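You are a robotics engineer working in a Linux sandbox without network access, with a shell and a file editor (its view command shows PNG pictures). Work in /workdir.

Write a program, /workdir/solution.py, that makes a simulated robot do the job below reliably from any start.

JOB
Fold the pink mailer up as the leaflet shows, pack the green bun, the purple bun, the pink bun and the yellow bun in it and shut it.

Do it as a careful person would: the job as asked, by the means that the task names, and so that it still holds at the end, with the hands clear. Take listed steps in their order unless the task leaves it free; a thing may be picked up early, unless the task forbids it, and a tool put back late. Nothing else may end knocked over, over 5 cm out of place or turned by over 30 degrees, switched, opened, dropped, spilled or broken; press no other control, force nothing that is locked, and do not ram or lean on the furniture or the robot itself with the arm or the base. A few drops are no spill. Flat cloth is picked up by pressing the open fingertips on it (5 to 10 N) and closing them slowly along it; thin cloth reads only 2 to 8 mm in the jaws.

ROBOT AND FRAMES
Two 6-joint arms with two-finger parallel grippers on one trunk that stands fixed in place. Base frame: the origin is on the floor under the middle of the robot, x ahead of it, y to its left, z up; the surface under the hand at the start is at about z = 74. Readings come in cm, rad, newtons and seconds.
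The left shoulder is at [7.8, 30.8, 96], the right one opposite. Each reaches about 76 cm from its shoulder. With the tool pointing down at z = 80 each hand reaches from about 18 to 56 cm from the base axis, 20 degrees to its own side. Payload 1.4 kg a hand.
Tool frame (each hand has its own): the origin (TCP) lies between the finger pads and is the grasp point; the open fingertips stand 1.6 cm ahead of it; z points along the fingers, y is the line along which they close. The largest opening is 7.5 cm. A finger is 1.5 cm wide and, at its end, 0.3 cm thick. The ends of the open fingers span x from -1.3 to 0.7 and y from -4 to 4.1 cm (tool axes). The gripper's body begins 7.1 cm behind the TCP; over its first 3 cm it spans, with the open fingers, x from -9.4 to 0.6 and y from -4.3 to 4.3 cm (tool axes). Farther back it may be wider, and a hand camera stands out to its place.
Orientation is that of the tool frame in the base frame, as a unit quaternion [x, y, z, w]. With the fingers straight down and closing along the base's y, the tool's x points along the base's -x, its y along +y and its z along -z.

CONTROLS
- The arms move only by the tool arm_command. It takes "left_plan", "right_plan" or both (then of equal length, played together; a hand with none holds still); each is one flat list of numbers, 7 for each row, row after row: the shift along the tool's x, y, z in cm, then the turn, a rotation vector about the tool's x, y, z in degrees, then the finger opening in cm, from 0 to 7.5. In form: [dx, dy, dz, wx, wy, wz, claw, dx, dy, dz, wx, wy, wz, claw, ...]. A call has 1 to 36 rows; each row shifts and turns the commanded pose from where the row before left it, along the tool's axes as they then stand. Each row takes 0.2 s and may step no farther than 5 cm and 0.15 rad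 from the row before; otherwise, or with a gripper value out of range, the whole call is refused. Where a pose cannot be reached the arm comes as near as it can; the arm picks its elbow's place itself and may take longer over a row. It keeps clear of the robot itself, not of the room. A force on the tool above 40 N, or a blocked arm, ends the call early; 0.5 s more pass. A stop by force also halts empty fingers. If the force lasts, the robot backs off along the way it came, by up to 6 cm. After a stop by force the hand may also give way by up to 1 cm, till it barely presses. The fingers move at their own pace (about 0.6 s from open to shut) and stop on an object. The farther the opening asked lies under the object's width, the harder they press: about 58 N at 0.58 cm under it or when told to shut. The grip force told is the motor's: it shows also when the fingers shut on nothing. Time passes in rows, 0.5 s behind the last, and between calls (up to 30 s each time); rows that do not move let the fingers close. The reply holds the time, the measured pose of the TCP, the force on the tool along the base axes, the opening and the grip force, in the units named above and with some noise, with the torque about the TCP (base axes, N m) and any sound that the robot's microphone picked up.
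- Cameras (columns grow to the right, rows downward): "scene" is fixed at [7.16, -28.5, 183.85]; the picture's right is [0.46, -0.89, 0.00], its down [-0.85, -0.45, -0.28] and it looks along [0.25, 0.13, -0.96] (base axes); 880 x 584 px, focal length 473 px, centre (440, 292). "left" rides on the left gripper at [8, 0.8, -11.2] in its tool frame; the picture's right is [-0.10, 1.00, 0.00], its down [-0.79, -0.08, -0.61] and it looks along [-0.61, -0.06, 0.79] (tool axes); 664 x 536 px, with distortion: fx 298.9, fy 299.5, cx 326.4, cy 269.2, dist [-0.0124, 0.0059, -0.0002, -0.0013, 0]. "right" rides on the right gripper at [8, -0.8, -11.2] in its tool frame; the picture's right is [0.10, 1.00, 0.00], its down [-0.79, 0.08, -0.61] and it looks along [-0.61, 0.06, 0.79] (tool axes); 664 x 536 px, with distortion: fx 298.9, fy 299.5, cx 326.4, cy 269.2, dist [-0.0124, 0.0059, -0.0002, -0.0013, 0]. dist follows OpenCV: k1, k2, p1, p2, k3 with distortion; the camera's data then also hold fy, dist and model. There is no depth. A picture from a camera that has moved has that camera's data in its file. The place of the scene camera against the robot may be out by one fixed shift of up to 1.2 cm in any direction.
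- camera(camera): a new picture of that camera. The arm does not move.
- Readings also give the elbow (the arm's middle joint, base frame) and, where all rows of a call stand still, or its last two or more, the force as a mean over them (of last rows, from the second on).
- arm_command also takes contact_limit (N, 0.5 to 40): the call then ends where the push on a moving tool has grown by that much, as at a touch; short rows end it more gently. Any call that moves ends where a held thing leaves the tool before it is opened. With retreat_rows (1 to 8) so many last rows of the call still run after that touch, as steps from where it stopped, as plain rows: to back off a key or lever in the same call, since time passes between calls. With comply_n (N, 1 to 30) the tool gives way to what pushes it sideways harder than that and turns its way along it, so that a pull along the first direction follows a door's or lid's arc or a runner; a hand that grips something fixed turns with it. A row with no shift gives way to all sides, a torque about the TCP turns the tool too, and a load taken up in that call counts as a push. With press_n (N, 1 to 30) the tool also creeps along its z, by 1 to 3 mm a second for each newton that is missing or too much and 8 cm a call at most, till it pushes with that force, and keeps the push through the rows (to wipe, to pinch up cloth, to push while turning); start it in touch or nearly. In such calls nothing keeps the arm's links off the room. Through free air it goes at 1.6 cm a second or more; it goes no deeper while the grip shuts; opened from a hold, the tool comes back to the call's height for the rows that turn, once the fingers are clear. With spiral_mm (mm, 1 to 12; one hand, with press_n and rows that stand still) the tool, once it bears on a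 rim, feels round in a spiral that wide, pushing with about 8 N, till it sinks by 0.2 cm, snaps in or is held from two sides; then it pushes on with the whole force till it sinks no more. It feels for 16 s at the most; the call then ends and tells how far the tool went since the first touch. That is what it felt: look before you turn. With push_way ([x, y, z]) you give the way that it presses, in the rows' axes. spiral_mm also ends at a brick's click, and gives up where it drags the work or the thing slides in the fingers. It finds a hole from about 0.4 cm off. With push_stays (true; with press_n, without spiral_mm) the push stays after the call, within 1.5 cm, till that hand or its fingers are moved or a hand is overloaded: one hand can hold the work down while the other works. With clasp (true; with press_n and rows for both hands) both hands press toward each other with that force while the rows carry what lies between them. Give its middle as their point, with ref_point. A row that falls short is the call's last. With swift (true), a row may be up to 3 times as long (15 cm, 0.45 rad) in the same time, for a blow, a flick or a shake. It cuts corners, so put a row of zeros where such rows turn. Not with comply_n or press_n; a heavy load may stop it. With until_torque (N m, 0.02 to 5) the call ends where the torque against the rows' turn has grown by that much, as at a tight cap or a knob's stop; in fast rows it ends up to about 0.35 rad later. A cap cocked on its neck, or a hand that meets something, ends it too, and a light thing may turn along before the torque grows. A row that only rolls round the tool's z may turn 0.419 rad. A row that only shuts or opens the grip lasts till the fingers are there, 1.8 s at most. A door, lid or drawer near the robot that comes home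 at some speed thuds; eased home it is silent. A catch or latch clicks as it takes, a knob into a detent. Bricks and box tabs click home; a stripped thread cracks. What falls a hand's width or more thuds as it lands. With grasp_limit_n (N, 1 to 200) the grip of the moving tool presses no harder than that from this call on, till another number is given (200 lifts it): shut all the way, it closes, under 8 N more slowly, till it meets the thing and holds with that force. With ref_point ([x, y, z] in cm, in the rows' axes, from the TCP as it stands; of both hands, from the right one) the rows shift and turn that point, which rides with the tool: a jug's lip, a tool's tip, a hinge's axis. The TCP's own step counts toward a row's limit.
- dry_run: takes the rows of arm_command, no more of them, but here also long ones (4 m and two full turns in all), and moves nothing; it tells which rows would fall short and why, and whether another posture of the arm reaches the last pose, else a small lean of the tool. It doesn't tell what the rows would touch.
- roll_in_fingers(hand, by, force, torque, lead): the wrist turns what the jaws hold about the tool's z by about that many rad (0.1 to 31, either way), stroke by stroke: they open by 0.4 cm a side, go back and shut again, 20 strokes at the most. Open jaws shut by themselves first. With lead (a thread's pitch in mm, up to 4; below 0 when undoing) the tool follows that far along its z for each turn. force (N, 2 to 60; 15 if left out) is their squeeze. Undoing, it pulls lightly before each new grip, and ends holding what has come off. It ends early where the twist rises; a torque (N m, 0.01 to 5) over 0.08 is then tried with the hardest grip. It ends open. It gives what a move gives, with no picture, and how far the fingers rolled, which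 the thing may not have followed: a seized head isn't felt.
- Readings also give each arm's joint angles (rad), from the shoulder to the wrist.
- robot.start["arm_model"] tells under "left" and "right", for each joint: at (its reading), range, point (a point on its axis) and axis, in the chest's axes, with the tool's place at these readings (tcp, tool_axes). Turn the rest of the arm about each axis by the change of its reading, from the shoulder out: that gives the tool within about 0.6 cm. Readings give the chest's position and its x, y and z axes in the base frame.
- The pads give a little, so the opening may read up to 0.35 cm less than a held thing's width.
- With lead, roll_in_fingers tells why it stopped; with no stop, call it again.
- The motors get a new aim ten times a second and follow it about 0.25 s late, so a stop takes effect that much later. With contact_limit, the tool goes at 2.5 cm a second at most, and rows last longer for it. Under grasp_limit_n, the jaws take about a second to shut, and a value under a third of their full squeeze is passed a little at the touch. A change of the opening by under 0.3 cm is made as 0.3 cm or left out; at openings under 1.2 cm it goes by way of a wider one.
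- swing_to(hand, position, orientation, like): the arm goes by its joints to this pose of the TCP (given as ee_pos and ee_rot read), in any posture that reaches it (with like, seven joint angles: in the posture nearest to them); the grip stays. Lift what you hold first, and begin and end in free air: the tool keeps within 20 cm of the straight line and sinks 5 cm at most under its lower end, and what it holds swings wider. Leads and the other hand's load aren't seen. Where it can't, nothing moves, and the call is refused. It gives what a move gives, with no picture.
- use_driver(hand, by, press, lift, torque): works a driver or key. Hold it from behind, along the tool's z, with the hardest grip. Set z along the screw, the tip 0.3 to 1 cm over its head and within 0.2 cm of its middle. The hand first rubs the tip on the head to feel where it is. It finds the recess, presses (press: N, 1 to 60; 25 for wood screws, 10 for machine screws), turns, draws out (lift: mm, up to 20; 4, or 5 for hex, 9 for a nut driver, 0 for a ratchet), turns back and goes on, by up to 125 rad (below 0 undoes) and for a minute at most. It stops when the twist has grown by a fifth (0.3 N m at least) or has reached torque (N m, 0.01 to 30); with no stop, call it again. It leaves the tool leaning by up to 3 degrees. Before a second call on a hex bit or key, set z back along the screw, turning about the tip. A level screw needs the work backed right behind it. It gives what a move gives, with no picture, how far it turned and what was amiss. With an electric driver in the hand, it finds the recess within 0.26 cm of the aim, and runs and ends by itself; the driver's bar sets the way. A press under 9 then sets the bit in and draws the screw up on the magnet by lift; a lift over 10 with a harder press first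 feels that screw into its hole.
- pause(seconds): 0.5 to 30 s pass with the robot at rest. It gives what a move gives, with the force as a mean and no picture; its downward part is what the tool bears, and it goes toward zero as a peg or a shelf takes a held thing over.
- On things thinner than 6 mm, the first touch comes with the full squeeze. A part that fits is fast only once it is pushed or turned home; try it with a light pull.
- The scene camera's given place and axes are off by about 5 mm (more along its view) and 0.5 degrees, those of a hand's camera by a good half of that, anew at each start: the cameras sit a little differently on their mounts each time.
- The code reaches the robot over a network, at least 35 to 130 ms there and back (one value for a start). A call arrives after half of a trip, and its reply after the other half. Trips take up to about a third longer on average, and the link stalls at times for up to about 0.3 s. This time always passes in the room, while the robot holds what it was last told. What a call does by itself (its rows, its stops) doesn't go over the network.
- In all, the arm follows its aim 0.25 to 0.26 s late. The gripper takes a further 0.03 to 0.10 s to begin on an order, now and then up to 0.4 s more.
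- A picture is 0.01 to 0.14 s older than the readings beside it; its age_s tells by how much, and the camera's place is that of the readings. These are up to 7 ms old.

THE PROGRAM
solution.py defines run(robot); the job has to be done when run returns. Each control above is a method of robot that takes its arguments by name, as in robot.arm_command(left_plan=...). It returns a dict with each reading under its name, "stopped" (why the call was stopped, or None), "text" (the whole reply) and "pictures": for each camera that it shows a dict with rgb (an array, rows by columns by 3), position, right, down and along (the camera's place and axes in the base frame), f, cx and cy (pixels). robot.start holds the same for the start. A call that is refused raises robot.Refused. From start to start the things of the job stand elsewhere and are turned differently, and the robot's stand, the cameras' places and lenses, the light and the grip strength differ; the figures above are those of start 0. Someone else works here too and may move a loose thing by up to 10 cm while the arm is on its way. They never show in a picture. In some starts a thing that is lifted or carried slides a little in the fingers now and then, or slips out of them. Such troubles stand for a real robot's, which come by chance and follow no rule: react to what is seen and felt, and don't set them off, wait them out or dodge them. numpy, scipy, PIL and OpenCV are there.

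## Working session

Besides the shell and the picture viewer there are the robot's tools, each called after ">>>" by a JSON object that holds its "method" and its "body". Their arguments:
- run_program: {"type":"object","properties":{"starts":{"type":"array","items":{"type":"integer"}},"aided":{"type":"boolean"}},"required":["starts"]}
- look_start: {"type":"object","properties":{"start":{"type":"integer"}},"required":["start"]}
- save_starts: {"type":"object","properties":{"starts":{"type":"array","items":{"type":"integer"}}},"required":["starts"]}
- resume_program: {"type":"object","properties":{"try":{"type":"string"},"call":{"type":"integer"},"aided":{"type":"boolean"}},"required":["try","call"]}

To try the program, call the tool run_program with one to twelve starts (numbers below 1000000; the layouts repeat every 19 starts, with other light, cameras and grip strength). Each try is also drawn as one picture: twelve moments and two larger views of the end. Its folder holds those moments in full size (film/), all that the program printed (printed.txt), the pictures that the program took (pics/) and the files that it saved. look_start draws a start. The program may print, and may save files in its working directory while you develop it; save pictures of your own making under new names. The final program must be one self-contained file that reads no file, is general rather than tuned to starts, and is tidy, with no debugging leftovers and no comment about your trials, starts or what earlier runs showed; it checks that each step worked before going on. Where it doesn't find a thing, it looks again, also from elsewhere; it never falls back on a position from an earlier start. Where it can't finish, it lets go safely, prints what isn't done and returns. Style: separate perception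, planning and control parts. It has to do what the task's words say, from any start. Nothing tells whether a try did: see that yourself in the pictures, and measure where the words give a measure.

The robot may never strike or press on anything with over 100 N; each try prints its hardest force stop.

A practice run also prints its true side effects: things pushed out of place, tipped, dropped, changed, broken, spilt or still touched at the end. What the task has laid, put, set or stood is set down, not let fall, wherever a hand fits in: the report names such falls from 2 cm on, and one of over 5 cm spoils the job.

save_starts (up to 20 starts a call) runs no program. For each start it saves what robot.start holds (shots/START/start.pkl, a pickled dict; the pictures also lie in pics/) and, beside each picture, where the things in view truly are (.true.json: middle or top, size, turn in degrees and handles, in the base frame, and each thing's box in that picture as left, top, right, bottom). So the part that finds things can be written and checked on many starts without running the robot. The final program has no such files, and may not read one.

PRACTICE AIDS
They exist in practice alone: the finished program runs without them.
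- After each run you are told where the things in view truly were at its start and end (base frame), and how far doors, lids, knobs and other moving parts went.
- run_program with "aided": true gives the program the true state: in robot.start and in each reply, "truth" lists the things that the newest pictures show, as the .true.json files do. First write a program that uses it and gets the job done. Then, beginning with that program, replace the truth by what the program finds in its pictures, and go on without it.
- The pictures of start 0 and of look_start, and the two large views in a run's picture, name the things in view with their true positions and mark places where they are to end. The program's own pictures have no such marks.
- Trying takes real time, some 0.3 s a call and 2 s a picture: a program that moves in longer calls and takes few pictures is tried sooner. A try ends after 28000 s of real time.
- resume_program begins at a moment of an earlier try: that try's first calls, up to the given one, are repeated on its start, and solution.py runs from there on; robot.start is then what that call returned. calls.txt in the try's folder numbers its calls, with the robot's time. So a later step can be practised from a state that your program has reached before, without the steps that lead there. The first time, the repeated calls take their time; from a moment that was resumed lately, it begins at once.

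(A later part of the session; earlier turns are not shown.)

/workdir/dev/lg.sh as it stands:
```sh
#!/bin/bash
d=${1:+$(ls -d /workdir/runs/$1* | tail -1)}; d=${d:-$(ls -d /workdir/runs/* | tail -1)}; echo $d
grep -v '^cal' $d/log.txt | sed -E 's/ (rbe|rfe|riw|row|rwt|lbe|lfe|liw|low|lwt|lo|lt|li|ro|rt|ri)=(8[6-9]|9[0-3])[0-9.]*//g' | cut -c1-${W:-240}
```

```bash
W=250 /workdir/dev/lg.sh | sed -E 's/ (bw|fw|llw|rlw)=(8[5-9]|9[01])[.0-9]*//g'
```

```text
/workdir/runs/066_start10
t643 #389 0 42 w 6.5 f 0.1 moved [-0.01  0.04  0.  ] ex [ 0.33 -0.15  0.07] l p 6.2 -1.5 21.5 e -0.31 0.19 -0.09 r 0.2 0.4 -0.2 F 1 -1 1 | (33.4 14.0 5) l=1.0 tf=44.5
t645 #391 5 52 w 6.5 f 0.0 moved [-0.01  0.04  0.  ] ex [ 0.01 -0.12 -0.16] l p 5.3 -1.8 20.9 e -0.03 0.11 0.18 r 0.3 -0.4 -0.7 F -1 1 -0 | (33.4 14.0 5) l=2.9 tf=45.9
t647 #393 14 63 w 6.5 f 0.1 moved [0.02 0.02 0.  ] ex [ 0.1  -0.11 -0.19] l p 2.9 -1.7 19.1 e -0.08 0.09 0.20 r 0.3 -0.2 -0.6 F 0 0 2 | (33.4 14.0 5) l=11.4 tf=61.4
t648 #395 21 74 w 6.5 f 0.1 moved [-0.05 -0.09  0.  ] ex [ 0.29 -0.24 -0.41] l p 1.5 -1.7 17.5 e -0.33 0.13 0.41 r 0.1 -0.1 -0.7 F 1 -1 4 | (33.4 14.0 5) l=19.7 tf=69.4
t650 #397 25 82 w 5.8 f 0.2 moved [0.06 0.03 0.  ] ex [ 1.01 -0.25 -0.63] l p 0.5 -1.6 15.7 e -0.91 0.37 0.54 r 0.9 1.6 0.3 F -1 1 4 | (33.4 14.0 5) l=26.6 tf=71.7
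t651 #399 28 88 w 5.5 f 1.9 moved [0.06 0.01 0.  ] ex [ 1.88 -0.26 -0.6 ] l p -0.2 -1.6 14.8 e -1.71 0.42 0.38 r 0.8 4.0 0.1 F -2 -1 5 | (33.6 14.0 5) l=32.3 tf=74.9
t652 #401 30 94 w 5.0 f 2.5 moved [ 0.06 -0.    0.  ] ex [ 2.35 -0.33 -0.79] l p -0.2 -1.6 14.6 e -2.19 0.54 0.53 r 0.6 5.4 0.5 F -3 -1 7 | (33.6 14.0 5) l=31.9 tf=84.0
t653 #403 32 100 w 4.6 f 1.9 moved [ 0.04 -0.    0.  ] ex [ 2.35 -0.43 -0.73] l p -0.0 -1.6 14.0 e -2.20 0.64 0.52 r 0.8 5.3 0.4 F -2 0 6 | (33.6 14.0 5) l=32.8 tf=100.6
t655 #405 33 105 w 4.3 f 1.6 moved [ 0.07 -0.    0.  ] ex [ 2.37 -0.57 -0.56] l p -0.1 -1.6 13.6 e -2.07 0.75 0.39 r 1.2 4.5 0.4 F -4 -0 5 | (33.7 14.1 5) l=33.4 tf=108.9
t656 #407 35 110 w 3.9 f 1.9 moved [ 0.05  0.01 -0.  ] ex [ 2.33 -0.66 -0.03] l p -0.4 -1.7 13.3 e -2.15 0.81 0.22 r 1.7 4.8 -0.0 F -3 -1 6 | (33.7 14.1 5) l=36.1 tf=115.0
t657 #409 40 112 w 3.9 f 1.9 moved [ 0.03 -0.    0.  ] ex [ 1.91 -0.74  0.05] l p -0.7 -1.7 13.2 e -1.80 0.87 0.11 r 1.6 4.1 -0.2 F -3 -1 7 | (33.7 14.1 5) l=38.4 tf=118.1
t658 #411 46 113 w 3.9 f 0.9 moved [ 0.04 -0.01 -0.  ] ex [ 1.53 -0.77  0.04] l p -1.4 -1.7 12.5 e -1.46 0.89 0.10 r 1.9 3.5 -0.7 F -2 1 4 | (33.7 14.0 5) l=42.1 tf=118.0
t660 #413 52 113 w 3.7 f 1.5 moved [ 0.04 -0.01 -0.  ] ex [ 1.11 -0.74  0.07] l p -1.9 -1.8 11.6 e -1.00 0.83 0.04 r 1.9 2.2 -0.4 F -2 -1 4 | (33.7 14.0 5) l=47.7 tf=122.6
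t661 #415 58 113 w 3.7 f 1.3 moved [ 0.01  0.01 -0.  ] ex [ 0.81 -0.66 -0.16] l p -2.5 -1.8 11.0 e -0.72 0.73 0.24 r 2.0 1.2 -0.5 F -2 0 3 | (33.7 14.0 5) l=52.4 tf=122.3
t662 #417 lid 63 w 3.7 f 2.6 moved [ 0.01  0.   -0.  ] ex [ 0.55 -0.65 -0.33] l p -2.9 -1.7 10.2 e -0.51 0.70 0.35 r 1.9 0.4 -0.3 F -3 1 6 | (33.7 14.0 5) l=57.9 tf=121.3
t663 #419 lid 68 w 3.8 f 4.3 moved [ 0.01  0.   -0.  ] ex [ 0.15 -0.65 -0.78] l p -3.1 -1.7 10.0 e -0.13 0.65 0.70 r 1.9 -1.5 0.0 F -3 1 5 | (33.7 14.0 5) l=59.3 tf=119.5
t664 #421 lid 73 w 3.8 f 5.3 moved [-0.    0.08 -0.  ] ex [ 0.1  -0.61 -0.62] l p -3.6 -1.8 9.3 e -0.00 0.58 0.59 r 1.6 -1.3 0.3 F -2 2 5 | (33.7 14.0 5) l=70.9 tf=105.8
t666 #423 lid 78 w 4.1 f 0.6 moved [-0.05 -0.03 -0.  ] ex [ 0.01 -0.45 -0.54] l p -3.7 -1.9 9.3 e 0.04 0.43 0.50 r 1.3 -1.4 -0.1 F -0 2 3 | (33.6 14.0 5) l=75.2 tf=101.4
t667 #425 lid 84 w 4.4 f 0.3 moved [-0.12 -0.03 -0.  ] ex [-0.09 -0.32 -0.45] l p -3.9 -1.8 8.8 e 0.07 0.30 0.38 r 0.8 -1.5 -0.2 F 0 1 2 | (33.5 13.9 5) l=81.7 tf=97.1
t668 #427 lid 89 w 4.4 f 0.1 moved [-0.17 -0.05 -0.  ] ex [-0.09 -0.32 -0.45] l p -3.9 -1.8 8.4 e 0.09 0.20 0.30 r 0.4 -1.6 -0.5 F -1 0 3 | (33.5 13.9 5) l=86.9 tf=92.6
t669 #429 lid 93 w 4.4 f 0.7 moved [ 0.02 -0.    0.  ] ex [-0.09 -0.32 -0.45] l p -3.9 -1.9 7.9 e 0.09 0.13 0.31 r 0.4 -1.7 -0.6 F 1 0 5 | (33.5 13.9 5) l=91.3 tf=88.4
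t679 #432 off l p -4.5 -1.8 16.5 e -0.46 0.25 -0.07 r 0.4 0.0 -0.7 F -1 -0 -0 | (33.5 13.9 5) l=91.4 tf=88.2
t699 #434 end l p -4.4 -1.8 16.6 e -0.38 0.21 0.02 r 0.2 -0.1 -0.7 F 0 -0 -0 | (33.5 13.9 5) l=91.4 tf=88.2
```

View /workdir/runs/066_start10/film.png

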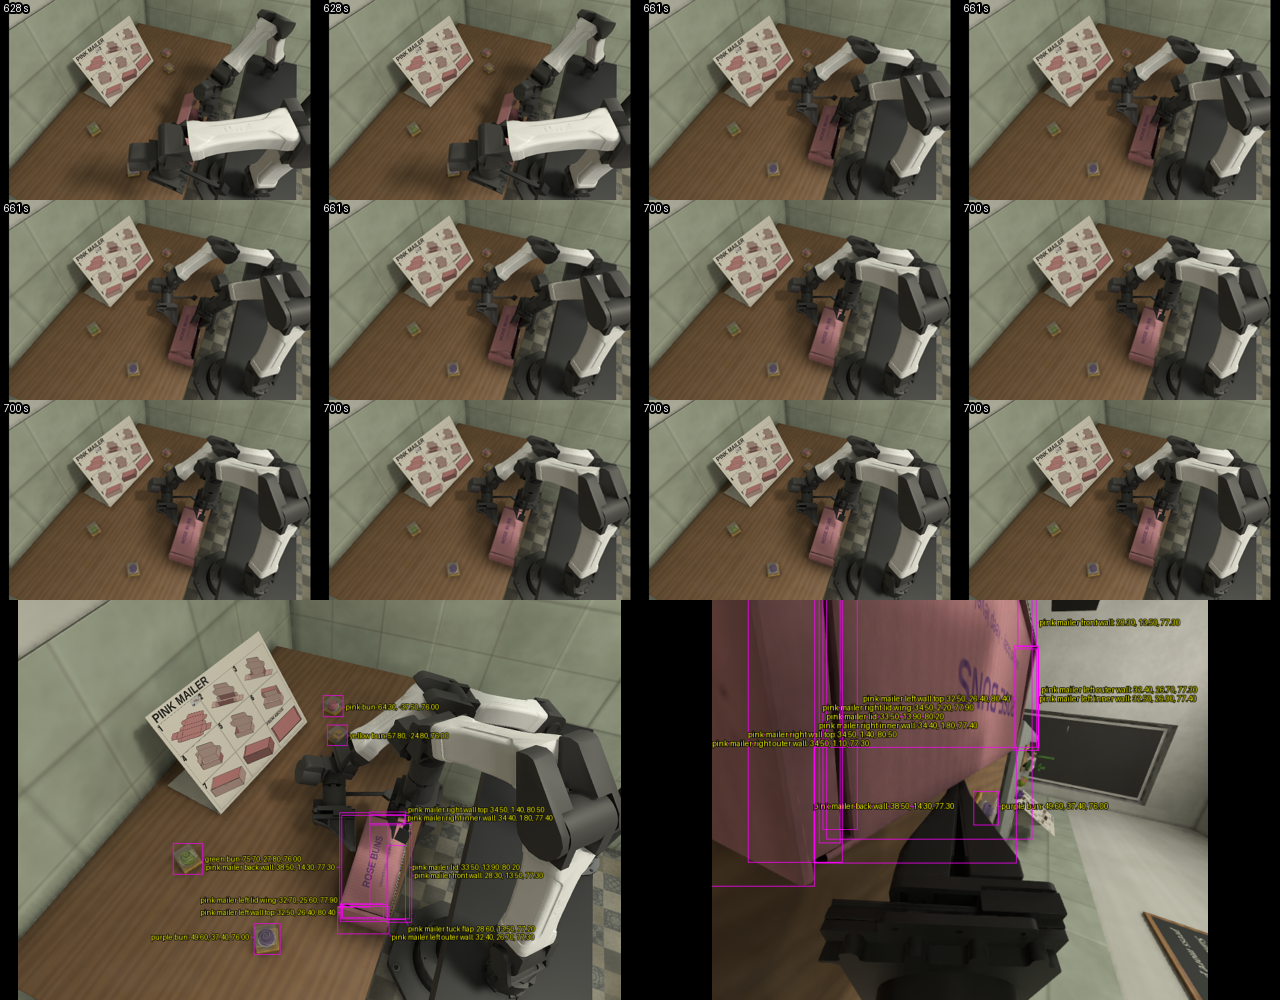

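```bash
cd /workdir/runs; for r in 036 037 040 044 045; do d=$(ls -d ${r}_*); echo "=== $d"; f=$(ls $d/*.py 2>/dev/null | head -1); [ -n "$f" ] && awk '/^@guarded/{p=1} p' $f | cut -c1-260; done | head -90
```

```text
=== 036_start10
@guarded
def run(robot):
    job=load(robot,'030_start10','back1'); back=ear_grip('right','back')
    if abs(job.rig.width('right'))>1: back=ear_grip('left','back')
    job.crease(back,(37,0,0),153); save(job,'back1')
    front=job.take_front_wall(back); save(job,'front1')
    job.finish_walls(front)
=== 037_start10
@guarded
def run(robot):
    job=load(robot,'034_start10','straight'); g=wall_grip('left'); rig=job.rig; h='left'
    job.release(g); job.mailer=job.mailer.folded({'front':82})
    job.go(h,ears_pose(h,job.mailer,3.3)@shift(0,0,-6),3.0); job.observe([h,'right'],[('front',np.arange(72,90,2.))])
    rig.move(h,[ears_pose(h,job.mailer,3.3)@shift(0,0,-6),ears_pose(h,job.mailer,3.3)],step=1.5); rig.look(h); show(job,h,'around')
    rig.move(h,rig.goal(h),0.0,rest=5,grasp_limit_n=6); rig.look('right'); show(job,h,'pinched w %.2f g %.1f'%(rig.width(h),rig.state[h+'_grasp_force']))
    for z in (2.9,2.5,2.1):
        rig.move(h,ears_pose(h,job.mailer,z),rest=1,holding=False); rig.look('right'); show(job,h,'down w %.2f g %.1f'%(rig.width(h),rig.state[h+'_grasp_force']))
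    rig.move(h,rig.goal(h),0.0,rest=3,grasp_limit_n=200); rig.look('right'); show(job,h,'tight w %.2f g %.1f'%(rig.width(h),rig.state[h+'_grasp_force']))
    job.mailer=job.mailer.folded({'front':90,'back':90}); save(job,'both')
    job.present=lambda *a:None
    job.roll_end(g); del job.present; save(job,'roll1')
    job.let_go('right',3.5,6); job.stand_by('right'); job.rig.look('right'); show(job,'right')
=== 040_start10
@guarded
def run(robot):
    job=load(robot,'039_start10','roll2'); rig=job.rig; hand='right'; self=job
    st=lambda t: show(self, hand, t+" w %.2f g %.1f" % (rig.width(hand), rig.state[hand + "_grasp_force"]))
    job.let_go('right',2.5,8); st('open')
    job.mailer=job.mailer.folded({'right outer':90,'right top':75,'right inner':105}); job.observe([hand])
    P=lambda z: job.mailer.pose@place((0,-12.3,z),upright(hand,0,28,0),(0.65,0,TIP))
    rig.move(hand,P(8),0.0,rest=2,grasp_limit_n=200,holding=False)
    for z in (6.7,6.4,6.1,5.8,5.5):
        rig.move(hand,P(z),rest=1); st('press %.1f'%z)
    rig.move(hand,P(9)); st('off')
    save(job,'seat')
    job.stand_by('right'); job.let_go('left',3.0,7); job.stand_by('left'); job.observe([*HANDS,'scene']); show(job,'right'); save(job,'end1')
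=== 044_start10
@guarded
def run(robot):
    job=load(robot,'041_start10','tray'); rig=job.rig; resync(job,robot,247); h='left'
    rig.look(h)
    home=rig.goal(h)
    def sh(t): show(job,h,'%s w %.2f g %.1f %s'%(t,rig.width(h),rig.state['left_grasp_force'],rig.heard('click')))
    rig.move(h,shift(0,0,1.4)@home,1.7,rest=2,holding=False,grasp_limit_n=200); sh('open')
    rig.move(h,shift(0,0,1.4)@home,0.85,rest=4,holding=False); sh('shut')
    for dz in (0.9,0.4,0,-0.4,-0.7,1.4,0.4,-0.7):
        rig.move(h,shift(0,0,dz)@home,step=0.25,rest=1,holding=False); sh('dz %.1f'%dz)
=== 045_start10
@guarded
def run(robot):
    job=load(robot,'041_start10','tray'); rig=job.rig; resync(job,robot,258); h='left'
    job.mailer=job.mailer.folded({'left outer':90,'left back ear':90})
    job.let_go(h,2.5,8); job.stand_by(h)
    g=wall_grip('right'); job.lead(g,[job.mailer.moved(on_table(37,0,0))],press=-0.1)
    job.release(g); job.observe([*HANDS,'scene']); save(job,'tray')
    g=wing_grip('right'); job.take(g); hand='left'
    job.go(hand,shift(0,0,3)@tuck_push_pose(hand,job.mailer,-20),0.0); job.observe([hand])
    for a0,a1 in ((-20,30),(30,60),(60,90),(90,118)):
        rig.follow(hand,[(tuck_push_pose(hand,job.mailer,a),0.0) for a in np.linspace(a0,a1,4)]); rig.look('right'); rig.look('scene'); show(job,hand,'tuck %d'%a1)
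    rows=[(tuck_push_pose(hand,job.mailer,a),0.0) for a in np.linspace(118,45,7)]
    rig.follow(hand,rows+[(shift(0,0,4)@rows[-1][0],0.0)])
    job.mailer=job.mailer.folded({'tuck':62}); job.stand_by(hand); job.observe([hand,'scene'],[('tuck',np.arange(30,90,3.0))])
    job.let_go('right'); job.stand_by('right'); job.observe([*HANDS,'scene']); save(job,'tuck')
    g=job.steady('right'); job.fold_flap(g,'wing',150); job.stand_by('left'); job.observe(['left','scene']); save(job,'wing1')
```

```bash
cd /workdir/runs; for r in 032 033 034 036 037; do W=175 ../dev/lg.sh $r | grep -vE "^best|^stand"; done | sed -E 's/ e -?[0-9.]+ -?[0-9.]+ -?[0-9.]+ r -?[0-9.]+ -?[0-9.]+ -?[0-9.]+//' | grep -E "==|peak|pinch|down|tight|around|see|/work|rolled|squeezed" | cut -c1-190
```

```text
/workdir/runs/032_start10
== checkpoint front2 call 71 t 143.60 (35.3 -1.9 7) bw=56.2 fw=82.5 lfe=-1.1 rbe=20.4 riw=1.0 rwt=1.2
t150 #75 see lr 33.87 -1.79 7.1 moved [-0.1   0.22  1.08] share 0.72/413 f=83 b=55 lw=-9 rbe=19 | (35.3 -1.9 7) bw=56.2 fw=82.5 lfe=-1.1 llw=-1.2
t154 #77 pinch 0.20 l p 7.1 16.0 3.6 F 1 0 0 | (35.3 -2.9 8 tilt2) bw=56.5 fw=82.3 lbe=-1.6 lfe=-1.1 llw=-1.3 l=-0.9
t179 #88 see lrs 37.13 -0.74 -1.8 moved [-0.87 -0.74 -1.76] share 0.73/726 f=83 b=77 rbe=5 | (38.6 -1.0 -2) lbe=-0.9 lfe=-1.0 lwt=1.2 riw=0.9 rwt=1.0
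== checkpoint walls call 88 t 179.90 (38.6 -1.0 -2) lbe=-0.9 lfe=-1.0 lwt=1.2 riw=0.9 rwt=1.0
t183 #90 see r 37.14 -0.71 -1.8 moved [ 0.01  0.03 -0.03] share 0.68/69 f=82 b=78 rbe=3 | (38.6 -1.0 -2) bw=78.9 fw=82.0 rbe=1.7 riw=0.9 rwt=1.0
t186 #92 pinch 0.24 r p -6.0 -9.4 5.3 F -0 -0 0 | (38.5 -1.0 -2) bw=78.7 fw=81.1 rbe=1.7 riw=0.9 rwt=1.0
/workdir/runs/033_start10
t182 #90 see r 37.24 -0.83 -1.9 moved [ 0.12 -0.09 -0.13] share 0.72/66 f=82 b=78 rbe=3 | (38.6 -1.0 -2) bw=78.9 fw=82.0 rbe=1.7 riw=0.9 rwt=1.0
t185 #92 pinch 0.24 r p -6.0 -9.4 5.2 F -0 -0 2 | (38.6 -1.0 -2) bw=78.7 fw=81.2 rbe=1.7 riw=0.9 rwt=1.0
t192 #97 see l 36.81 -0.60 0.9 moved [ 0.57  0.21 -0.24] share 0.77/115 f=81 b=78 | (38.0 -0.8 1) fw=80.5 lbe=-0.9 lwt=1.2 rbe=1.7 rwt=1.0
t207 #103 see l 36.80 -0.47 0.9 moved [-0.01  0.13  0.06] share 0.83/136 f=81 b=71 | (38.1 -0.8 1) fw=80.4 lfe=-1.0 lwt=1.1 rwt=1.0
t217 #109 see l 37.67 -0.28 -1.5 moved [-0.13  0.19  0.61] share 0.77/136 f=80 b=71 | (39.0 -0.6 -2) fw=80.5 lfe=-1.0 lwt=1.1 rbe=1.8 riw=0.9
t233 #116 see l 38.03 -0.37 -2.8 moved [ 0.36 -0.08 -1.33] share 0.76/147 f=80 b=71 | (39.4 -0.7 -3) fw=79.7 lwt=1.1 rbe=1.8 riw=0.9
== checkpoint ears1 call 116 t 233.40 (39.4 -0.7 -3) fw=79.7 lwt=1.1 rbe=1.8 riw=0.9
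t243 #122 see l 37.99 -0.37 -2.7 moved [-0.04 -0.    0.07] share 0.70/132 f=79 b=71 | (39.4 -0.6 -3) bw=70.8 fw=79.8 lwt=1.1
t246 #124 pinch 0.20 l p -6.4 9.5 4.9 F 0 0 1 | (39.3 -0.6 -3) bw=70.7 fw=78.0 lwt=1.1
t253 #129 see r 36.29 -0.54 -5.1 moved [ 0.31 -0.14  0.67] share 0.74/87 f=78 b=70 | (37.7 -0.7 -5) fw=77.7 lwt=1.1 rbe=1.8 riw=0.9 rwt=1.0
t268 #135 see r 36.41 -0.63 -5.1 moved [ 0.13 -0.08 -0.02] share 0.85/119 f=78 b=69 | (37.7 -0.7 -5) fw=77.6 riw=0.9 rwt=0.9
t278 #141 see r 38.27 -1.08 -0.5 moved [-0.15 -0.44 -1.39] share 0.73/123 f=77 b=70 | (39.5 -1.2 0) fw=77.1 lwt=1.1 riw=0.8 rwt=0.9
t293 #147 see r 38.75 -0.93 1.6 moved [0.49 0.15 2.07] share 0.77/140 f=76 b=70 rfe=94 | (40.0 -1.1 2) fw=76.4 lwt=1.0 rfe=94.3 riw=0.8 rwt=0.9
== checkpoint ears2 call 148 t 296.70 (40.0 -1.1 2) bw=69.6 fw=76.4 lwt=1.0 rfe=94.3
t304 #154 see r 39.41 -0.82 -0.3 moved [ 0.66  0.1  -1.87] share 0.48/160 b=18 f=77 b=70 t=-4 rfe=96 | (40.5 -1.6 1 tilt17) bw=69.6 fw=76.6 lwt=1.0 riw=0.8 rwt=0.9
== checkpoint up1 call 161 t 314.30 (41.0 -1.3 2) fw=73.6 rbe=112.5 rfe=123.1 riw=12.3 row=97.2 rwt=21.7
t316 #163 rolled 95 w 4.32 r p -1.3 -11.8 6.8 F -0 -1 1 | (41.0 -1.3 2) fw=73.6 rbe=122.2 rfe=137.7 riw=11.3 row=99.9 rwt=68.5
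    rig.follow(hand, [roll_row(hand, self.mailer, a) for a in rolled], step=0.7)
/workdir/runs/034_start10
t304 #154 see r 40.11 -0.46 -0.8 moved [ 1.37  0.44 -2.45] share 0.45/154 b=17 f=86 b=69 rfe=95 | (40.6 -1.6 1 tilt17) bw=69.9 fw=87.6 lwt=1.0 riw=0.8 rwt=0.9
t315 #161 see r 39.75 -1.00 1.5 moved [ 1.   -0.1  -0.06] share 0.54/122 f=87 b=70 rfe=95 rbe=85 ro=43 rt=4 ri=4 | (41.2 -1.3 1) fw=85.2 lwt=1.0 rfe=94.2 riw=1.4 row=40.8 rwt=
t326 #167 see r 39.57 2.54 -4.9 moved [-0.15 -0.47 -0.43] share 0.55/113 f=88 b=69 rfe=95 ro=40 rt=5 ri=5 | (41.2 2.3 -5) fw=87.2 lwt=1.0 riw=1.4 rwt=1.3
t330 #169 pinch 0.20 r p 9.4 -15.6 11.5 F -1 -0 0 | (41.2 2.3 -5) fw=87.4 lwt=1.0 riw=1.4 row=40.6 rwt=1.3
t338 #174 see r 39.88 2.47 -4.6 moved [ 0.31 -0.04  0.3 ] share 0.48/100 f=86 b=80 rfe=95 rw=3 ro=39 rt=5 ri=6 | (41.2 2.3 -5) fw=87.2 lwt=1.0 riw=1.3 rlw=1.5 row=40.3 rwt=1.3
== checkpoint straight call 175 t 341.30 (41.2 2.3 -5) bw=80.7 fw=87.2 lwt=1.0
t347 #180 see r 39.76 2.32 -4.7 moved [-0.11 -0.16 -0.12] share 0.60/108 f=90 b=79 rfe=96 ro=39 rt=6 ri=6 | (41.2 2.1 -5) fw=87.7 lwt=1.0 rfe=94.2 riw=1.3 row=40.2 rwt=1.3
t354 #183 rolled 55 w 6.26 g 0.3 r p -1.4 -12.9 7.9 F 0 -2 -0 | (41.2 2.0 -5) fw=87.7 rfe=94.2 riw=13.4 rlw=1.4 rwt=30.8
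t357 #185 rolled 95 w 5.00 g 0.1 r p -1.4 -11.8 7.0 F -1 -2 2 | (41.2 2.1 -5) fw=87.6 rfe=94.2 riw=26.6 rlw=1.4 rwt=62.6
t359 #187 rolled 125 w 3.91 g 0.1 r p -1.3 -11.6 6.3 F -0 1 3 | (41.2 2.1 -5) fw=87.6 rfe=94.2 riw=58.3 rlw=1.4 rwt=63.7
t361 #189 rolled 155 w 2.38 g 0.5 r p -1.1 -11.9 5.3 F -0 -1 2 | (41.2 2.1 -5) fw=87.6 rfe=94.2 rlw=1.4 rwt=64.6
t362 #191 rolled 170 w 1.46 g 1.7 r p -1.2 -12.4 4.9 F -1 -0 2 | (41.2 2.1 -5) fw=87.6 riw=103.4 rlw=1.4 rwt=68.1
t364 #193 squeezed w 0.88 r p -1.2 -12.6 4.9 F 0 -1 9 | (41.2 2.1 -5) fw=87.6 riw=111.6 rlw=1.4 rwt=68.4
== checkpoint roll1 call 193 t 364.00 (41.2 2.1 -5) fw=87.6 riw=111.6 rlw=1.4 rwt=68.4
/workdir/runs/036_start10
t98 #55 peak l p 1.6 14.4 4.4 F -4 3 14 | (39.4 -6.2 -5 tilt13) bw=141.6 fw=13.2 lbe=-7.8 lfe=1.4 llw=-5.6 low=2.5 l=2.1
== checkpoint back1 call 57 t 110.60 (40.5 -5.1 0) bw=92.1 fw=1.1 lfe=1.3 llw=-1.1 l=1.5
t120 #62 see rs 36.62 11.20 25.8 moved [ 0.22 -0.99  0.79] share 0.71/267 b=15 b=76 l=-3 lw=-5 rbe=24 | (38.4 11.0 26 tilt15) lbe=-1.6 lfe=1.2 llw=-1.5 rfe=0.9 riw=1.1 rwt=1.0
t124 #64 pinch 0.20 r p -8.7 -15.8 4.4 F -1 -1 2 | (38.4 11.1 26 tilt14) lbe=-1.6 lfe=1.2 llw=-1.5 rfe=0.9 riw=1.1 rwt=1.0
== checkpoint front1 call 67 t 130.50 (38.8 11.6 28 tilt7) bw=73.5 fw=42.0 lfe=1.2 llw=-1.5 rbe=-2.8 riw=1.1 row=1.8 rwt=1.0
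t137 #71 peak r p -2.7 -15.4 4.2 F 1 1 2 | (38.5 8.2 8 tilt1) bw=73.8 fw=125.0 llw=-1.4 rbe=-2.6 rfe=-10.4 riw=1.1 row=0.8 rwt=1.0
t155 #79 see lrs 37.18 0.52 3.5 moved [-0.82  0.52  3.53] share 0.66/634 f=73 b=73 lbe=-3 rbe=22 | (38.6 0.3 4) lfe=0.9 llw=-1.4 rfe=-1.2 riw=1.1 rwt=1.0
== checkpoint walls call 79 t 155.60 (38.6 0.3 4) lfe=0.9 llw=-1.4 rfe=-1.2 riw=1.1 rwt=1.0
/workdir/runs/037_start10
t350 #181 see lr 39.67 2.40 -4.8 moved [-0.2  -0.09 -0.24] share 0.73/421 f=84 b=80 rfe=96 ro=39 | (41.2 2.2 -5) bw=80.3 fw=82.7 lwt=1.0
t353 #183 around l p -0.5 12.6 3.1 F -1 1 1 | (41.2 2.2 -5) bw=80.3 fw=82.7 lwt=1.0
t356 #185 pinched w 0.24 g 29.6 l p -0.4 12.6 3.1 F 0 -0 0 | (41.2 2.2 -5) bw=80.3 fw=82.7 lwt=1.0
t358 #187 down w 0.27 g 7.2 l p -0.3 12.5 2.9 F -3 1 5 | (41.2 2.2 -5) bw=80.7 fw=83.2 lwt=1.0
t359 #189 down w 0.31 g 7.3 l p -0.2 12.6 2.7 F -2 -0 8 | (41.3 2.1 -5) bw=82.2 fw=85.6 lwt=1.0
t360 #191 down w 0.27 g 7.5 l p -0.0 12.6 2.4 F -3 -0 6 | (41.3 2.1 -5) bw=83.9 fw=89.4 lwt=1.0
t362 #193 tight w 0.20 g 52.7 l p -0.0 12.6 2.3 F -3 0 9 | (41.3 2.1 -5) bw=84.0 fw=89.4 lwt=1.0
== checkpoint both call 193 t 362.20 (41.3 2.1 -5) bw=84.0 fw=89.4 lwt=1.0
t365 #195 see r 39.98 2.35 -5.5 moved [ 0.31 -0.02 -0.66] share 0.69/109 f=91 b=85 rfe=97 ro=42 rt=3 ri=3 | (41.3 2.1 -5) fw=89.5 lwt=1.0 riw=1.3 row=39.8 rwt=1.3
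t373 #198 rolled 55 w 6.22 g 0.3 r p -1.4 -13.0 8.0 F 1 -2 1 | (41.3 2.1 -6) lwt=1.0 rfe=94.1 riw=13.1 rlw=1.4 rwt=29.2
t376 #200 rolled 95 w 5.03 g 0.0 r p -1.4 -11.7 7.0 F -1 -1 1 | (41.3 2.1 -6) lwt=1.0 rfe=94.1 riw=10.6 rlw=1.4 rwt=76.1
t377 #202 rolled 125 w 3.67 g 0.6 r p -1.3 -11.4 6.4 F -1 -1 2 | (41.4 2.2 -5) lwt=1.0 rfe=94.1 riw=25.0 rlw=1.4
t379 #204 rolled 155 w 2.28 g 1.2 r p -1.2 -11.9 5.4 F -1 -1 5 | (41.4 2.2 -5) lwt=1.0 rfe=94.1 riw=62.1 rlw=1.4
t381 #206 rolled 170 w 1.73 g 18.5 r p -1.2 -12.1 5.2 F -3 -2 12 | (41.4 2.2 -5) lwt=1.0 riw=74.5 rlw=1.4
t382 #208 squeezed w 1.70 r p -1.2 -12.2 5.2 F -5 -2 16 | (41.4 2.2 -5) lwt=1.0 riw=76.1 rlw=1.4
== checkpoint roll1 call 208 t 382.40 (41.4 2.2 -5) lwt=1.0 riw=76.1 rlw=1.4
```

```bash
cd /workdir/runs; for r in 035 038 039; do d=$(ls -d ${r}_*); echo "=== $d"; awk '/^@guarded/{p=1} p' $d/solution.py | tail -n +3 | cut -c1-230; grep -v '^cal' $d/log.txt | sed -E 's/ e -?[0-9.]+ -?[0-9.]+ -?[0-9.]+ r -?[0-9.]+ -?[0-9.]+ -?[0-9.]+//; s/ (rlw|lwt|l|llw|liw|low|tf)=[-0-9.]+//g' | tail -12 | cut -c1-170; done; for r in 040 044; do d=$(ls -d ${r}_*); echo "=== $d"; grep -v '^cal' $d/log.txt | sed -E 's/ e -?[0-9.]+ -?[0-9.]+ -?[0-9.]+ r -?[0-9.]+ -?[0-9.]+ -?[0-9.]+//; s/ (rlw|l|llw|tf)=[-0-9.]+//g' | cut -c1-170; done
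```

```text
=== 035_start10
    job=load(robot,'034_start10','roll1'); g=wall_grip('left'); rig=job.rig
    rig.look('left'); show(job,'right','start')
    for i in range(5):
        rig.nudge('right',(0,0,-0.25),rest=1,holding=False); show(job,'right','down w %.2f g %.1f'%(rig.width('right'),rig.state['right_grasp_force']))
        rig.look('right'); show(job,'right')
    rig.look('left'); show(job,'right','end')
    rig.nudge('right',(0,0,0.9),holding=False)
    job.let_go('right',3.5,6); job.stand_by('right'); job.rig.look('right'); show(job,'right')
t365 #196  r p -1.2 -12.6 4.8 F -2 -1 12 | (41.2 2.1 -5) fw=87.6 lbe=86.6 lfe=91.0 rbe=89.6 rfe=89.6 riw=111.7 row=90.1 rwt=68.3
t366 #197 down w 0.85 g 37.7 r p -1.2 -12.6 4.7 F -5 -2 19 | (41.2 2.1 -5) fw=87.5 lbe=86.6 lfe=91.0 rbe=89.7 rfe=89.7 riw=111.8 row=90.2 rwt=68.2
t366 #198  r p -1.2 -12.6 4.7 F -5 -2 19 | (41.2 2.1 -5) fw=87.5 lbe=86.6 lfe=91.0 rbe=89.7 rfe=89.7 riw=111.8 row=90.2 rwt=68.1
t367 #199 down w 0.85 g 37.7 r p -1.2 -12.7 4.7 F -6 -3 25 | (41.2 2.1 -5) fw=87.5 lbe=86.6 lfe=91.0 rbe=89.9 rfe=89.8 riw=111.9 row=90.3 rwt=68.1
t367 #200  r p -1.2 -12.7 4.7 F -6 -3 25 | (41.2 2.1 -5) fw=87.5 lbe=86.6 lfe=91.0 rbe=89.9 rfe=89.8 riw=111.9 row=90.3 rwt=68.1
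t368 #201 down w 0.85 g 37.6 r p -1.3 -12.8 4.3 F -7 -4 29 | (41.2 2.1 -5) fw=87.5 lbe=86.6 lfe=91.0 rbe=90.0 rfe=89.9 riw=111.8 row=90.4 rwt=68.1
t368 #202  r p -1.3 -12.8 4.3 F -7 -4 29 | (41.2 2.1 -5) fw=87.5 lbe=86.6 lfe=91.0 rbe=90.0 rfe=89.9 riw=111.8 row=90.4 rwt=68.1
t370 #203 down w 0.85 g 37.7 r p -1.3 -12.8 4.2 F -11 -4 34 | (41.3 2.1 -5) fw=87.4 lbe=86.6 lfe=91.0 rbe=90.0 rfe=89.9 riw=111.7 row=90.4 rwt=68.2
t370 #204  r p -1.3 -12.8 4.2 F -11 -4 34 | (41.3 2.1 -5) fw=87.4 lbe=86.6 lfe=91.0 rbe=90.0 rfe=89.9 riw=111.7 row=90.4 rwt=68.3
t370 #205 end r p -1.3 -12.8 4.2 F -11 -4 34 | (41.3 2.1 -5) fw=87.4 lbe=86.6 lfe=91.0 rbe=90.0 rfe=89.9 riw=111.7 row=90.4 rwt=68.3
best pose right 0 1.50
t375 #209  r p -11.5 -22.7 26.9 F 0 0 -1 | (41.3 2.1 -5) bw=80.1 fw=87.5 lbe=86.6 lfe=91.0
=== 038_start10
    job=load(robot,'037_start10','both'); rig=job.rig; hand='right'; self=job
    outer = self.mailer.angles[hand + " outer"] - 8
    self.go(hand, end_push_row(hand, self.mailer, outer, 10, 4.4, 60)[0] @ shift(0, 0, -3), 0.0)
    self.observe([hand])
    rig.follow(hand, [end_push_row(hand, self.mailer, a, a / 3, 4.4, 60) for a in np.linspace(outer, 78, 4)])
    for path in (((82, 40, 4.4), (84, 55, 4.4),(85, 75, 4.4), (85, 95, 4.4)), ((85, 110, 4.5), (85, 125, 4.7)), ((86, 140, 5.0), (87, 155, 5.3))):
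        rig.follow(hand, [roll_row(hand, self.mailer, *a) for a in path], step=0.7, grasp_limit_n=20)
        show(self, hand, "rolled %d w %.2f g %.1f" % (path[-1][1], rig.width(hand), rig.state[hand + "_grasp_force"]))
    save(job,'low')
    for a in ((88,162,5.3),(89,169,5.2),(90,175,5.1)):
        rig.follow(hand, [roll_row(hand, self.mailer, *a)], step=0.7)
        show(self, hand, "rolled %d w %.2f g %.1f" % (a[1], rig.width(hand), rig.state[hand + "_grasp_force"]))
    rig.follow(hand, [(roll_row(hand, self.mailer, 90, 180, 5.0)[0], 0.6)])
    show(self, hand, "squeezed w %.2f" % rig.width(hand)); save(job,'roll1')
    job.let_go('right',3.0,7); job.stand_by('right'); job.rig.look('right'); show(job,'right')
t365 #195 see r 39.96 2.42 -5.4 moved [ 0.28  0.04 -0.57] share 0.66/108 f=91 b=85 lfe=90 lbe=86 rfe=97 rbe=87 ro=41 rt=3 ri=4 | (41.3 2.1 -5) fw=89.5 lbe=90.7 lfe=90.8 r
t374 #197 rolled 95 w 5.51 g 0.1 r p -1.4 -11.6 7.0 F -1 -1 1 | (41.3 2.1 -6) lbe=90.7 lfe=90.8 rbe=91.0 rfe=94.1 riw=11.4 row=90.5 rwt=76.0
t376 #198 rolled 125 w 4.59 g 0.0 r p -1.2 -10.8 6.1 F -1 -2 3 | (41.3 2.1 -6) lbe=90.7 lfe=90.8 rbe=89.9 rfe=94.1 riw=25.3 row=90.4 rwt=92.9
t378 #199 rolled 155 w 3.16 g 0.5 r p -1.3 -11.5 3.6 F -1 1 2 | (41.3 2.2 -6) lbe=90.8 lfe=90.9 rbe=89.7 rfe=94.1 riw=61.7 row=90.2 rwt=92.5
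== checkpoint low call 199 t 378.00 (41.3 2.2 -6) lbe=90.8 lfe=90.9 rbe=89.7 rfe=94.1 riw=61.7 row=90.2 rwt=92.5
t378 #200 rolled 162 w 2.62 g 1.1 r p -1.3 -11.8 3.2 F -1 0 3 | (41.4 2.2 -6) lbe=90.8 lfe=90.9 rbe=89.5 rfe=93.5 riw=69.2 row=90.0 rwt=92.5
t380 #201 rolled 169 w 2.18 g 14.2 r p -1.3 -12.0 3.1 F -4 -3 15 | (41.4 2.2 -6) lbe=90.8 lfe=91.0 rbe=90.0 rfe=93.2 riw=83.9 row=90.4 rwt=81.8
t381 #202 rolled 175 w 2.01 g 13.9 r p -1.3 -12.1 3.1 F -4 -2 15 | (41.4 2.2 -6) lbe=90.8 lfe=90.9 rbe=89.9 rfe=93.2 riw=88.8 row=90.3 rwt=78.7
t382 #203 squeezed w 1.63 r p -1.3 -12.3 3.1 F -3 -1 13 | (41.4 2.2 -6) lbe=90.8 lfe=90.9 rbe=89.7 rfe=92.7 riw=98.8 row=90.2 rwt=72.7
== checkpoint roll1 call 203 t 382.30 (41.4 2.2 -6) lbe=90.8 lfe=90.9 rbe=89.7 rfe=92.7 riw=98.8 row=90.2 rwt=72.7
best pose right 0 1.50
t387 #206  r p -11.2 -22.4 26.9 F -0 -0 -1 | (41.2 2.1 -7) bw=84.1 fw=89.6 lbe=91.0 lfe=91.4
=== 039_start10
    job=load(robot,'038_start10','roll1'); rig=job.rig; hand='right'; self=job
    st=lambda t: show(self, hand, t+" w %.2f g %.1f" % (rig.width(hand), rig.state[hand + "_grasp_force"]))
    rig.move(hand,rig.goal(hand),0.0,rest=4,holding=False); st('shut20')
    rig.nudge(hand,(0,0,0.35),rest=1,holding=False); st('up')
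    rig.move(hand,rig.goal(hand),0.0,rest=4,holding=False,grasp_limit_n=35); st('shut35')
    rig.move(hand,rig.goal(hand),1.3,rest=2,holding=False); st('ease')
    save(job,'roll2')
    job.let_go('right',3.0,7); st('open'); job.stand_by('right'); job.rig.look('right'); show(job,'right')
t383 #204 shut20 w 0.88 g 27.1 r p -1.3 -12.6 3.1 F -3 -2 11 | (41.4 2.2 -6) lbe=90.8 lfe=91.0 rbe=89.6 rfe=89.6 riw=109.5 row=90.1 rwt=70.6
t384 #205 up w 0.88 g 26.1 r p -1.3 -12.6 3.2 F -3 0 2 | (41.4 2.2 -6) lbe=90.8 lfe=91.0 rbe=89.5 rfe=89.5 riw=109.3 row=90.0 rwt=70.8
t386 #206 shut35 w 0.85 g 37.4 r p -1.3 -12.5 3.2 F 0 0 4 | (41.4 2.2 -6) lbe=90.8 lfe=91.0 rbe=89.5 rfe=89.5 riw=109.3 row=90.0 rwt=70.8
t387 #207 ease w 1.26 g 0.0 r p -1.5 -12.6 3.0 F 0 0 1 | (41.4 2.2 -6) lbe=90.8 lfe=91.0 rbe=89.5 rfe=89.5 riw=104.9 row=89.8 rwt=74.2
== checkpoint roll2 call 207 t 387.90 (41.4 2.2 -6) lbe=90.8 lfe=91.0 rbe=89.5 rfe=89.5 riw=104.9 row=89.8 rwt=74.2
t390 #208 open w 2.96 g 0.0 r p -5.0 -12.4 9.2 F 0 1 -2 | (41.4 2.2 -6) lbe=90.8 lfe=91.0 rbe=89.4 rfe=89.5 riw=104.4 row=89.7 rwt=74.7
best pose right 0 1.50
t392 #210  r p -11.5 -22.7 27.0 F -1 -1 -1 | (41.4 2.2 -6) bw=84.1 fw=89.6 lbe=90.8 lfe=91.0
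=== 040_start10
t390 #208 open w 2.45 g 0.0 r p -5.4 -12.4 10.1 F 0 0 -0 | (41.4 2.2 -6) lbe=90.8 lfe=91.0 lwt=0.9 rbe=89.4 rfe=89.5 riw=104.3 row=89.7 rwt=74.8
t390 #209 see r 39.87 2.40 -5.4 moved [-0.08 -0.02  0.02] share 0.69/179 f=90 b=85 lfe=90 lbe=87 rfe=97 rbe=87 ro=92 rt=75 ri=105 | (41.4 2.2 -6) lbe=90.8 lfe=91.0 lwt=0.
t393 #211 press 6.7 w 0.00 g 40.8 r p -0.0 -12.2 8.6 F 0 0 -1 | (41.4 2.2 -6) lbe=90.9 lfe=91.0 lwt=0.9 rbe=89.4 rfe=89.5 riw=103.9 row=89.7 rwt=75.2
  !! call 212 ['heard: click']
t394 #212 press 6.4 w 0.00 g 40.5 r p -0.0 -12.2 8.4 F -1 0 6 | (41.4 2.2 -6) lbe=90.8 lfe=91.0 lwt=0.9 rbe=89.4 rfe=89.5 riw=97.9 row=89.6 rwt=81.4
t395 #213 press 6.1 w 0.00 g 40.8 r p -0.0 -12.2 8.2 F -3 0 10 | (41.4 2.2 -6) lbe=90.8 lfe=91.0 lwt=0.9 rbe=90.0 rfe=90.0 riw=88.2 row=90.4 rwt=91.2
t396 #214 press 5.8 w 0.00 g 41.0 r p -0.0 -12.2 8.1 F -5 -1 17 | (41.4 2.2 -6) lbe=90.8 lfe=91.0 lwt=0.9 rbe=90.0 rfe=90.0 riw=87.3 row=90.4 rwt=92.0
t397 #215 press 5.5 w 0.00 g 40.8 r p -0.0 -12.2 8.0 F -6 -2 22 | (41.4 2.2 -6) lbe=90.8 lfe=91.0 lwt=0.9 rbe=90.0 rfe=90.0 riw=86.9 row=90.4 rwt=92.5
t398 #216 off w 0.00 g 41.4 r p -0.3 -12.4 10.5 F 1 0 0 | (41.4 2.2 -6) lbe=90.9 lfe=91.0 lwt=0.9 rbe=89.4 rfe=89.4 riw=87.9 row=89.5 rwt=91.4
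== checkpoint seat call 216 t 398.40 (41.4 2.2 -6) lbe=90.9 lfe=91.0 lwt=0.9 rbe=89.4 rfe=89.4 riw=87.9 row=89.5 rwt=91.4
best pose right 0 1.50
best pose left 0 1.50
t405 #222 see lrs 39.86 2.39 -5.6 moved [-0.02 -0.01 -0.24] share 0.65/802 f=92 b=88 lfe=93 lbe=87 rfe=96 rbe=84 ro=86 rt=75 ri=104 | (41.4 2.2 -6) lbe=86.9 lfe=91.1 lwt=
t405 #222  r p -11.2 -22.4 26.8 F 0 1 -0 | (41.4 2.2 -6) lbe=86.9 lfe=91.1 lwt=0.9 riw=87.9 row=89.6 rwt=91.4
== checkpoint end1 call 222 t 405.60 (41.4 2.2 -6) lbe=86.9 lfe=91.1 lwt=0.9 riw=87.9 row=89.6 rwt=91.4
=== 044_start10
t449 #249 open w 1.67 g 0.0 False l p -1.7 12.6 4.1 F 0 -0 -1 | (41.0 -1.0 2) fw=87.9 lfe=89.5 liw=106.6 low=89.7 lwt=69.6 rfe=89.4 riw=88.6 row=89.5 rwt=90.8
t451 #250 shut w 0.88 g 22.6 False l p -1.7 12.6 4.1 F 1 -0 -0 | (40.9 -0.9 3) fw=88.1 lfe=89.5 liw=110.9 low=90.0 lwt=69.1 rfe=89.4 riw=88.6 row=89.5 rwt=90.8
t452 #251 dz 0.9 w 0.88 g 22.1 False l p -1.7 12.7 3.9 F -2 1 12 | (41.0 -1.0 3) fw=87.8 lfe=89.6 liw=110.9 low=90.1 lwt=69.2 rfe=89.4 riw=88.6 row=89.5 rwt=90.8
t454 #252 dz 0.4 w 0.88 g 22.9 False l p -1.7 12.7 3.8 F -7 2 24 | (41.0 -1.0 3) fw=87.7 lfe=89.8 liw=108.2 low=90.3 lwt=72.0 rfe=89.4 riw=88.6 row=89.5 rwt=90.8
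  !! call 253 ['heard: click']
t455 #253 dz 0.0 w 0.88 g 23.1 True l p -1.8 12.8 3.4 F -10 3 29 | (41.0 -1.0 3) fw=87.7 lfe=89.8 liw=100.2 low=90.3 lwt=80.1 rfe=89.4 riw=88.6 row=89.5 rwt=90.8
t456 #254 dz -0.4 w 0.92 g 24.7 False l p -1.8 12.8 3.1 F -11 3 34 | (41.0 -1.0 3) fw=87.7 lfe=89.9 liw=94.1 low=90.3 lwt=86.4 rfe=89.4 riw=88.6 row=89.5 rwt=90.8
t457 #255 dz -0.7 w 0.92 g 23.9 False l p -1.7 12.8 2.9 F -12 3 34 | (41.0 -1.0 2) fw=87.7 lfe=90.0 liw=89.8 low=90.4 lwt=90.7 rfe=89.4 riw=88.6 row=89.5 rwt=90.8
t460 #256 dz 1.4 w 0.88 g 24.0 False l p -1.5 12.6 3.8 F 0 -1 -1 | (41.0 -1.0 3) fw=88.1 lfe=89.4 liw=88.9 low=89.6 lwt=91.6 rfe=89.4 riw=88.6 row=89.5 rwt=90.7
t461 #257 dz 0.4 w 0.88 g 23.7 False l p -1.6 12.7 3.4 F -4 2 15 | (41.0 -1.0 3) fw=87.9 lfe=89.5 liw=88.9 low=90.0 lwt=91.6 rfe=89.4 riw=88.6 row=89.5 rwt=90.7
t463 #258 dz -0.7 w 0.92 g 23.4 False l p -1.7 12.8 2.8 F -12 4 32 | (41.0 -1.0 2) fw=87.9 lfe=90.0 liw=87.6 low=90.4 lwt=92.8 rfe=89.4 riw=88.6 row=89.5 rwt=90.7
```

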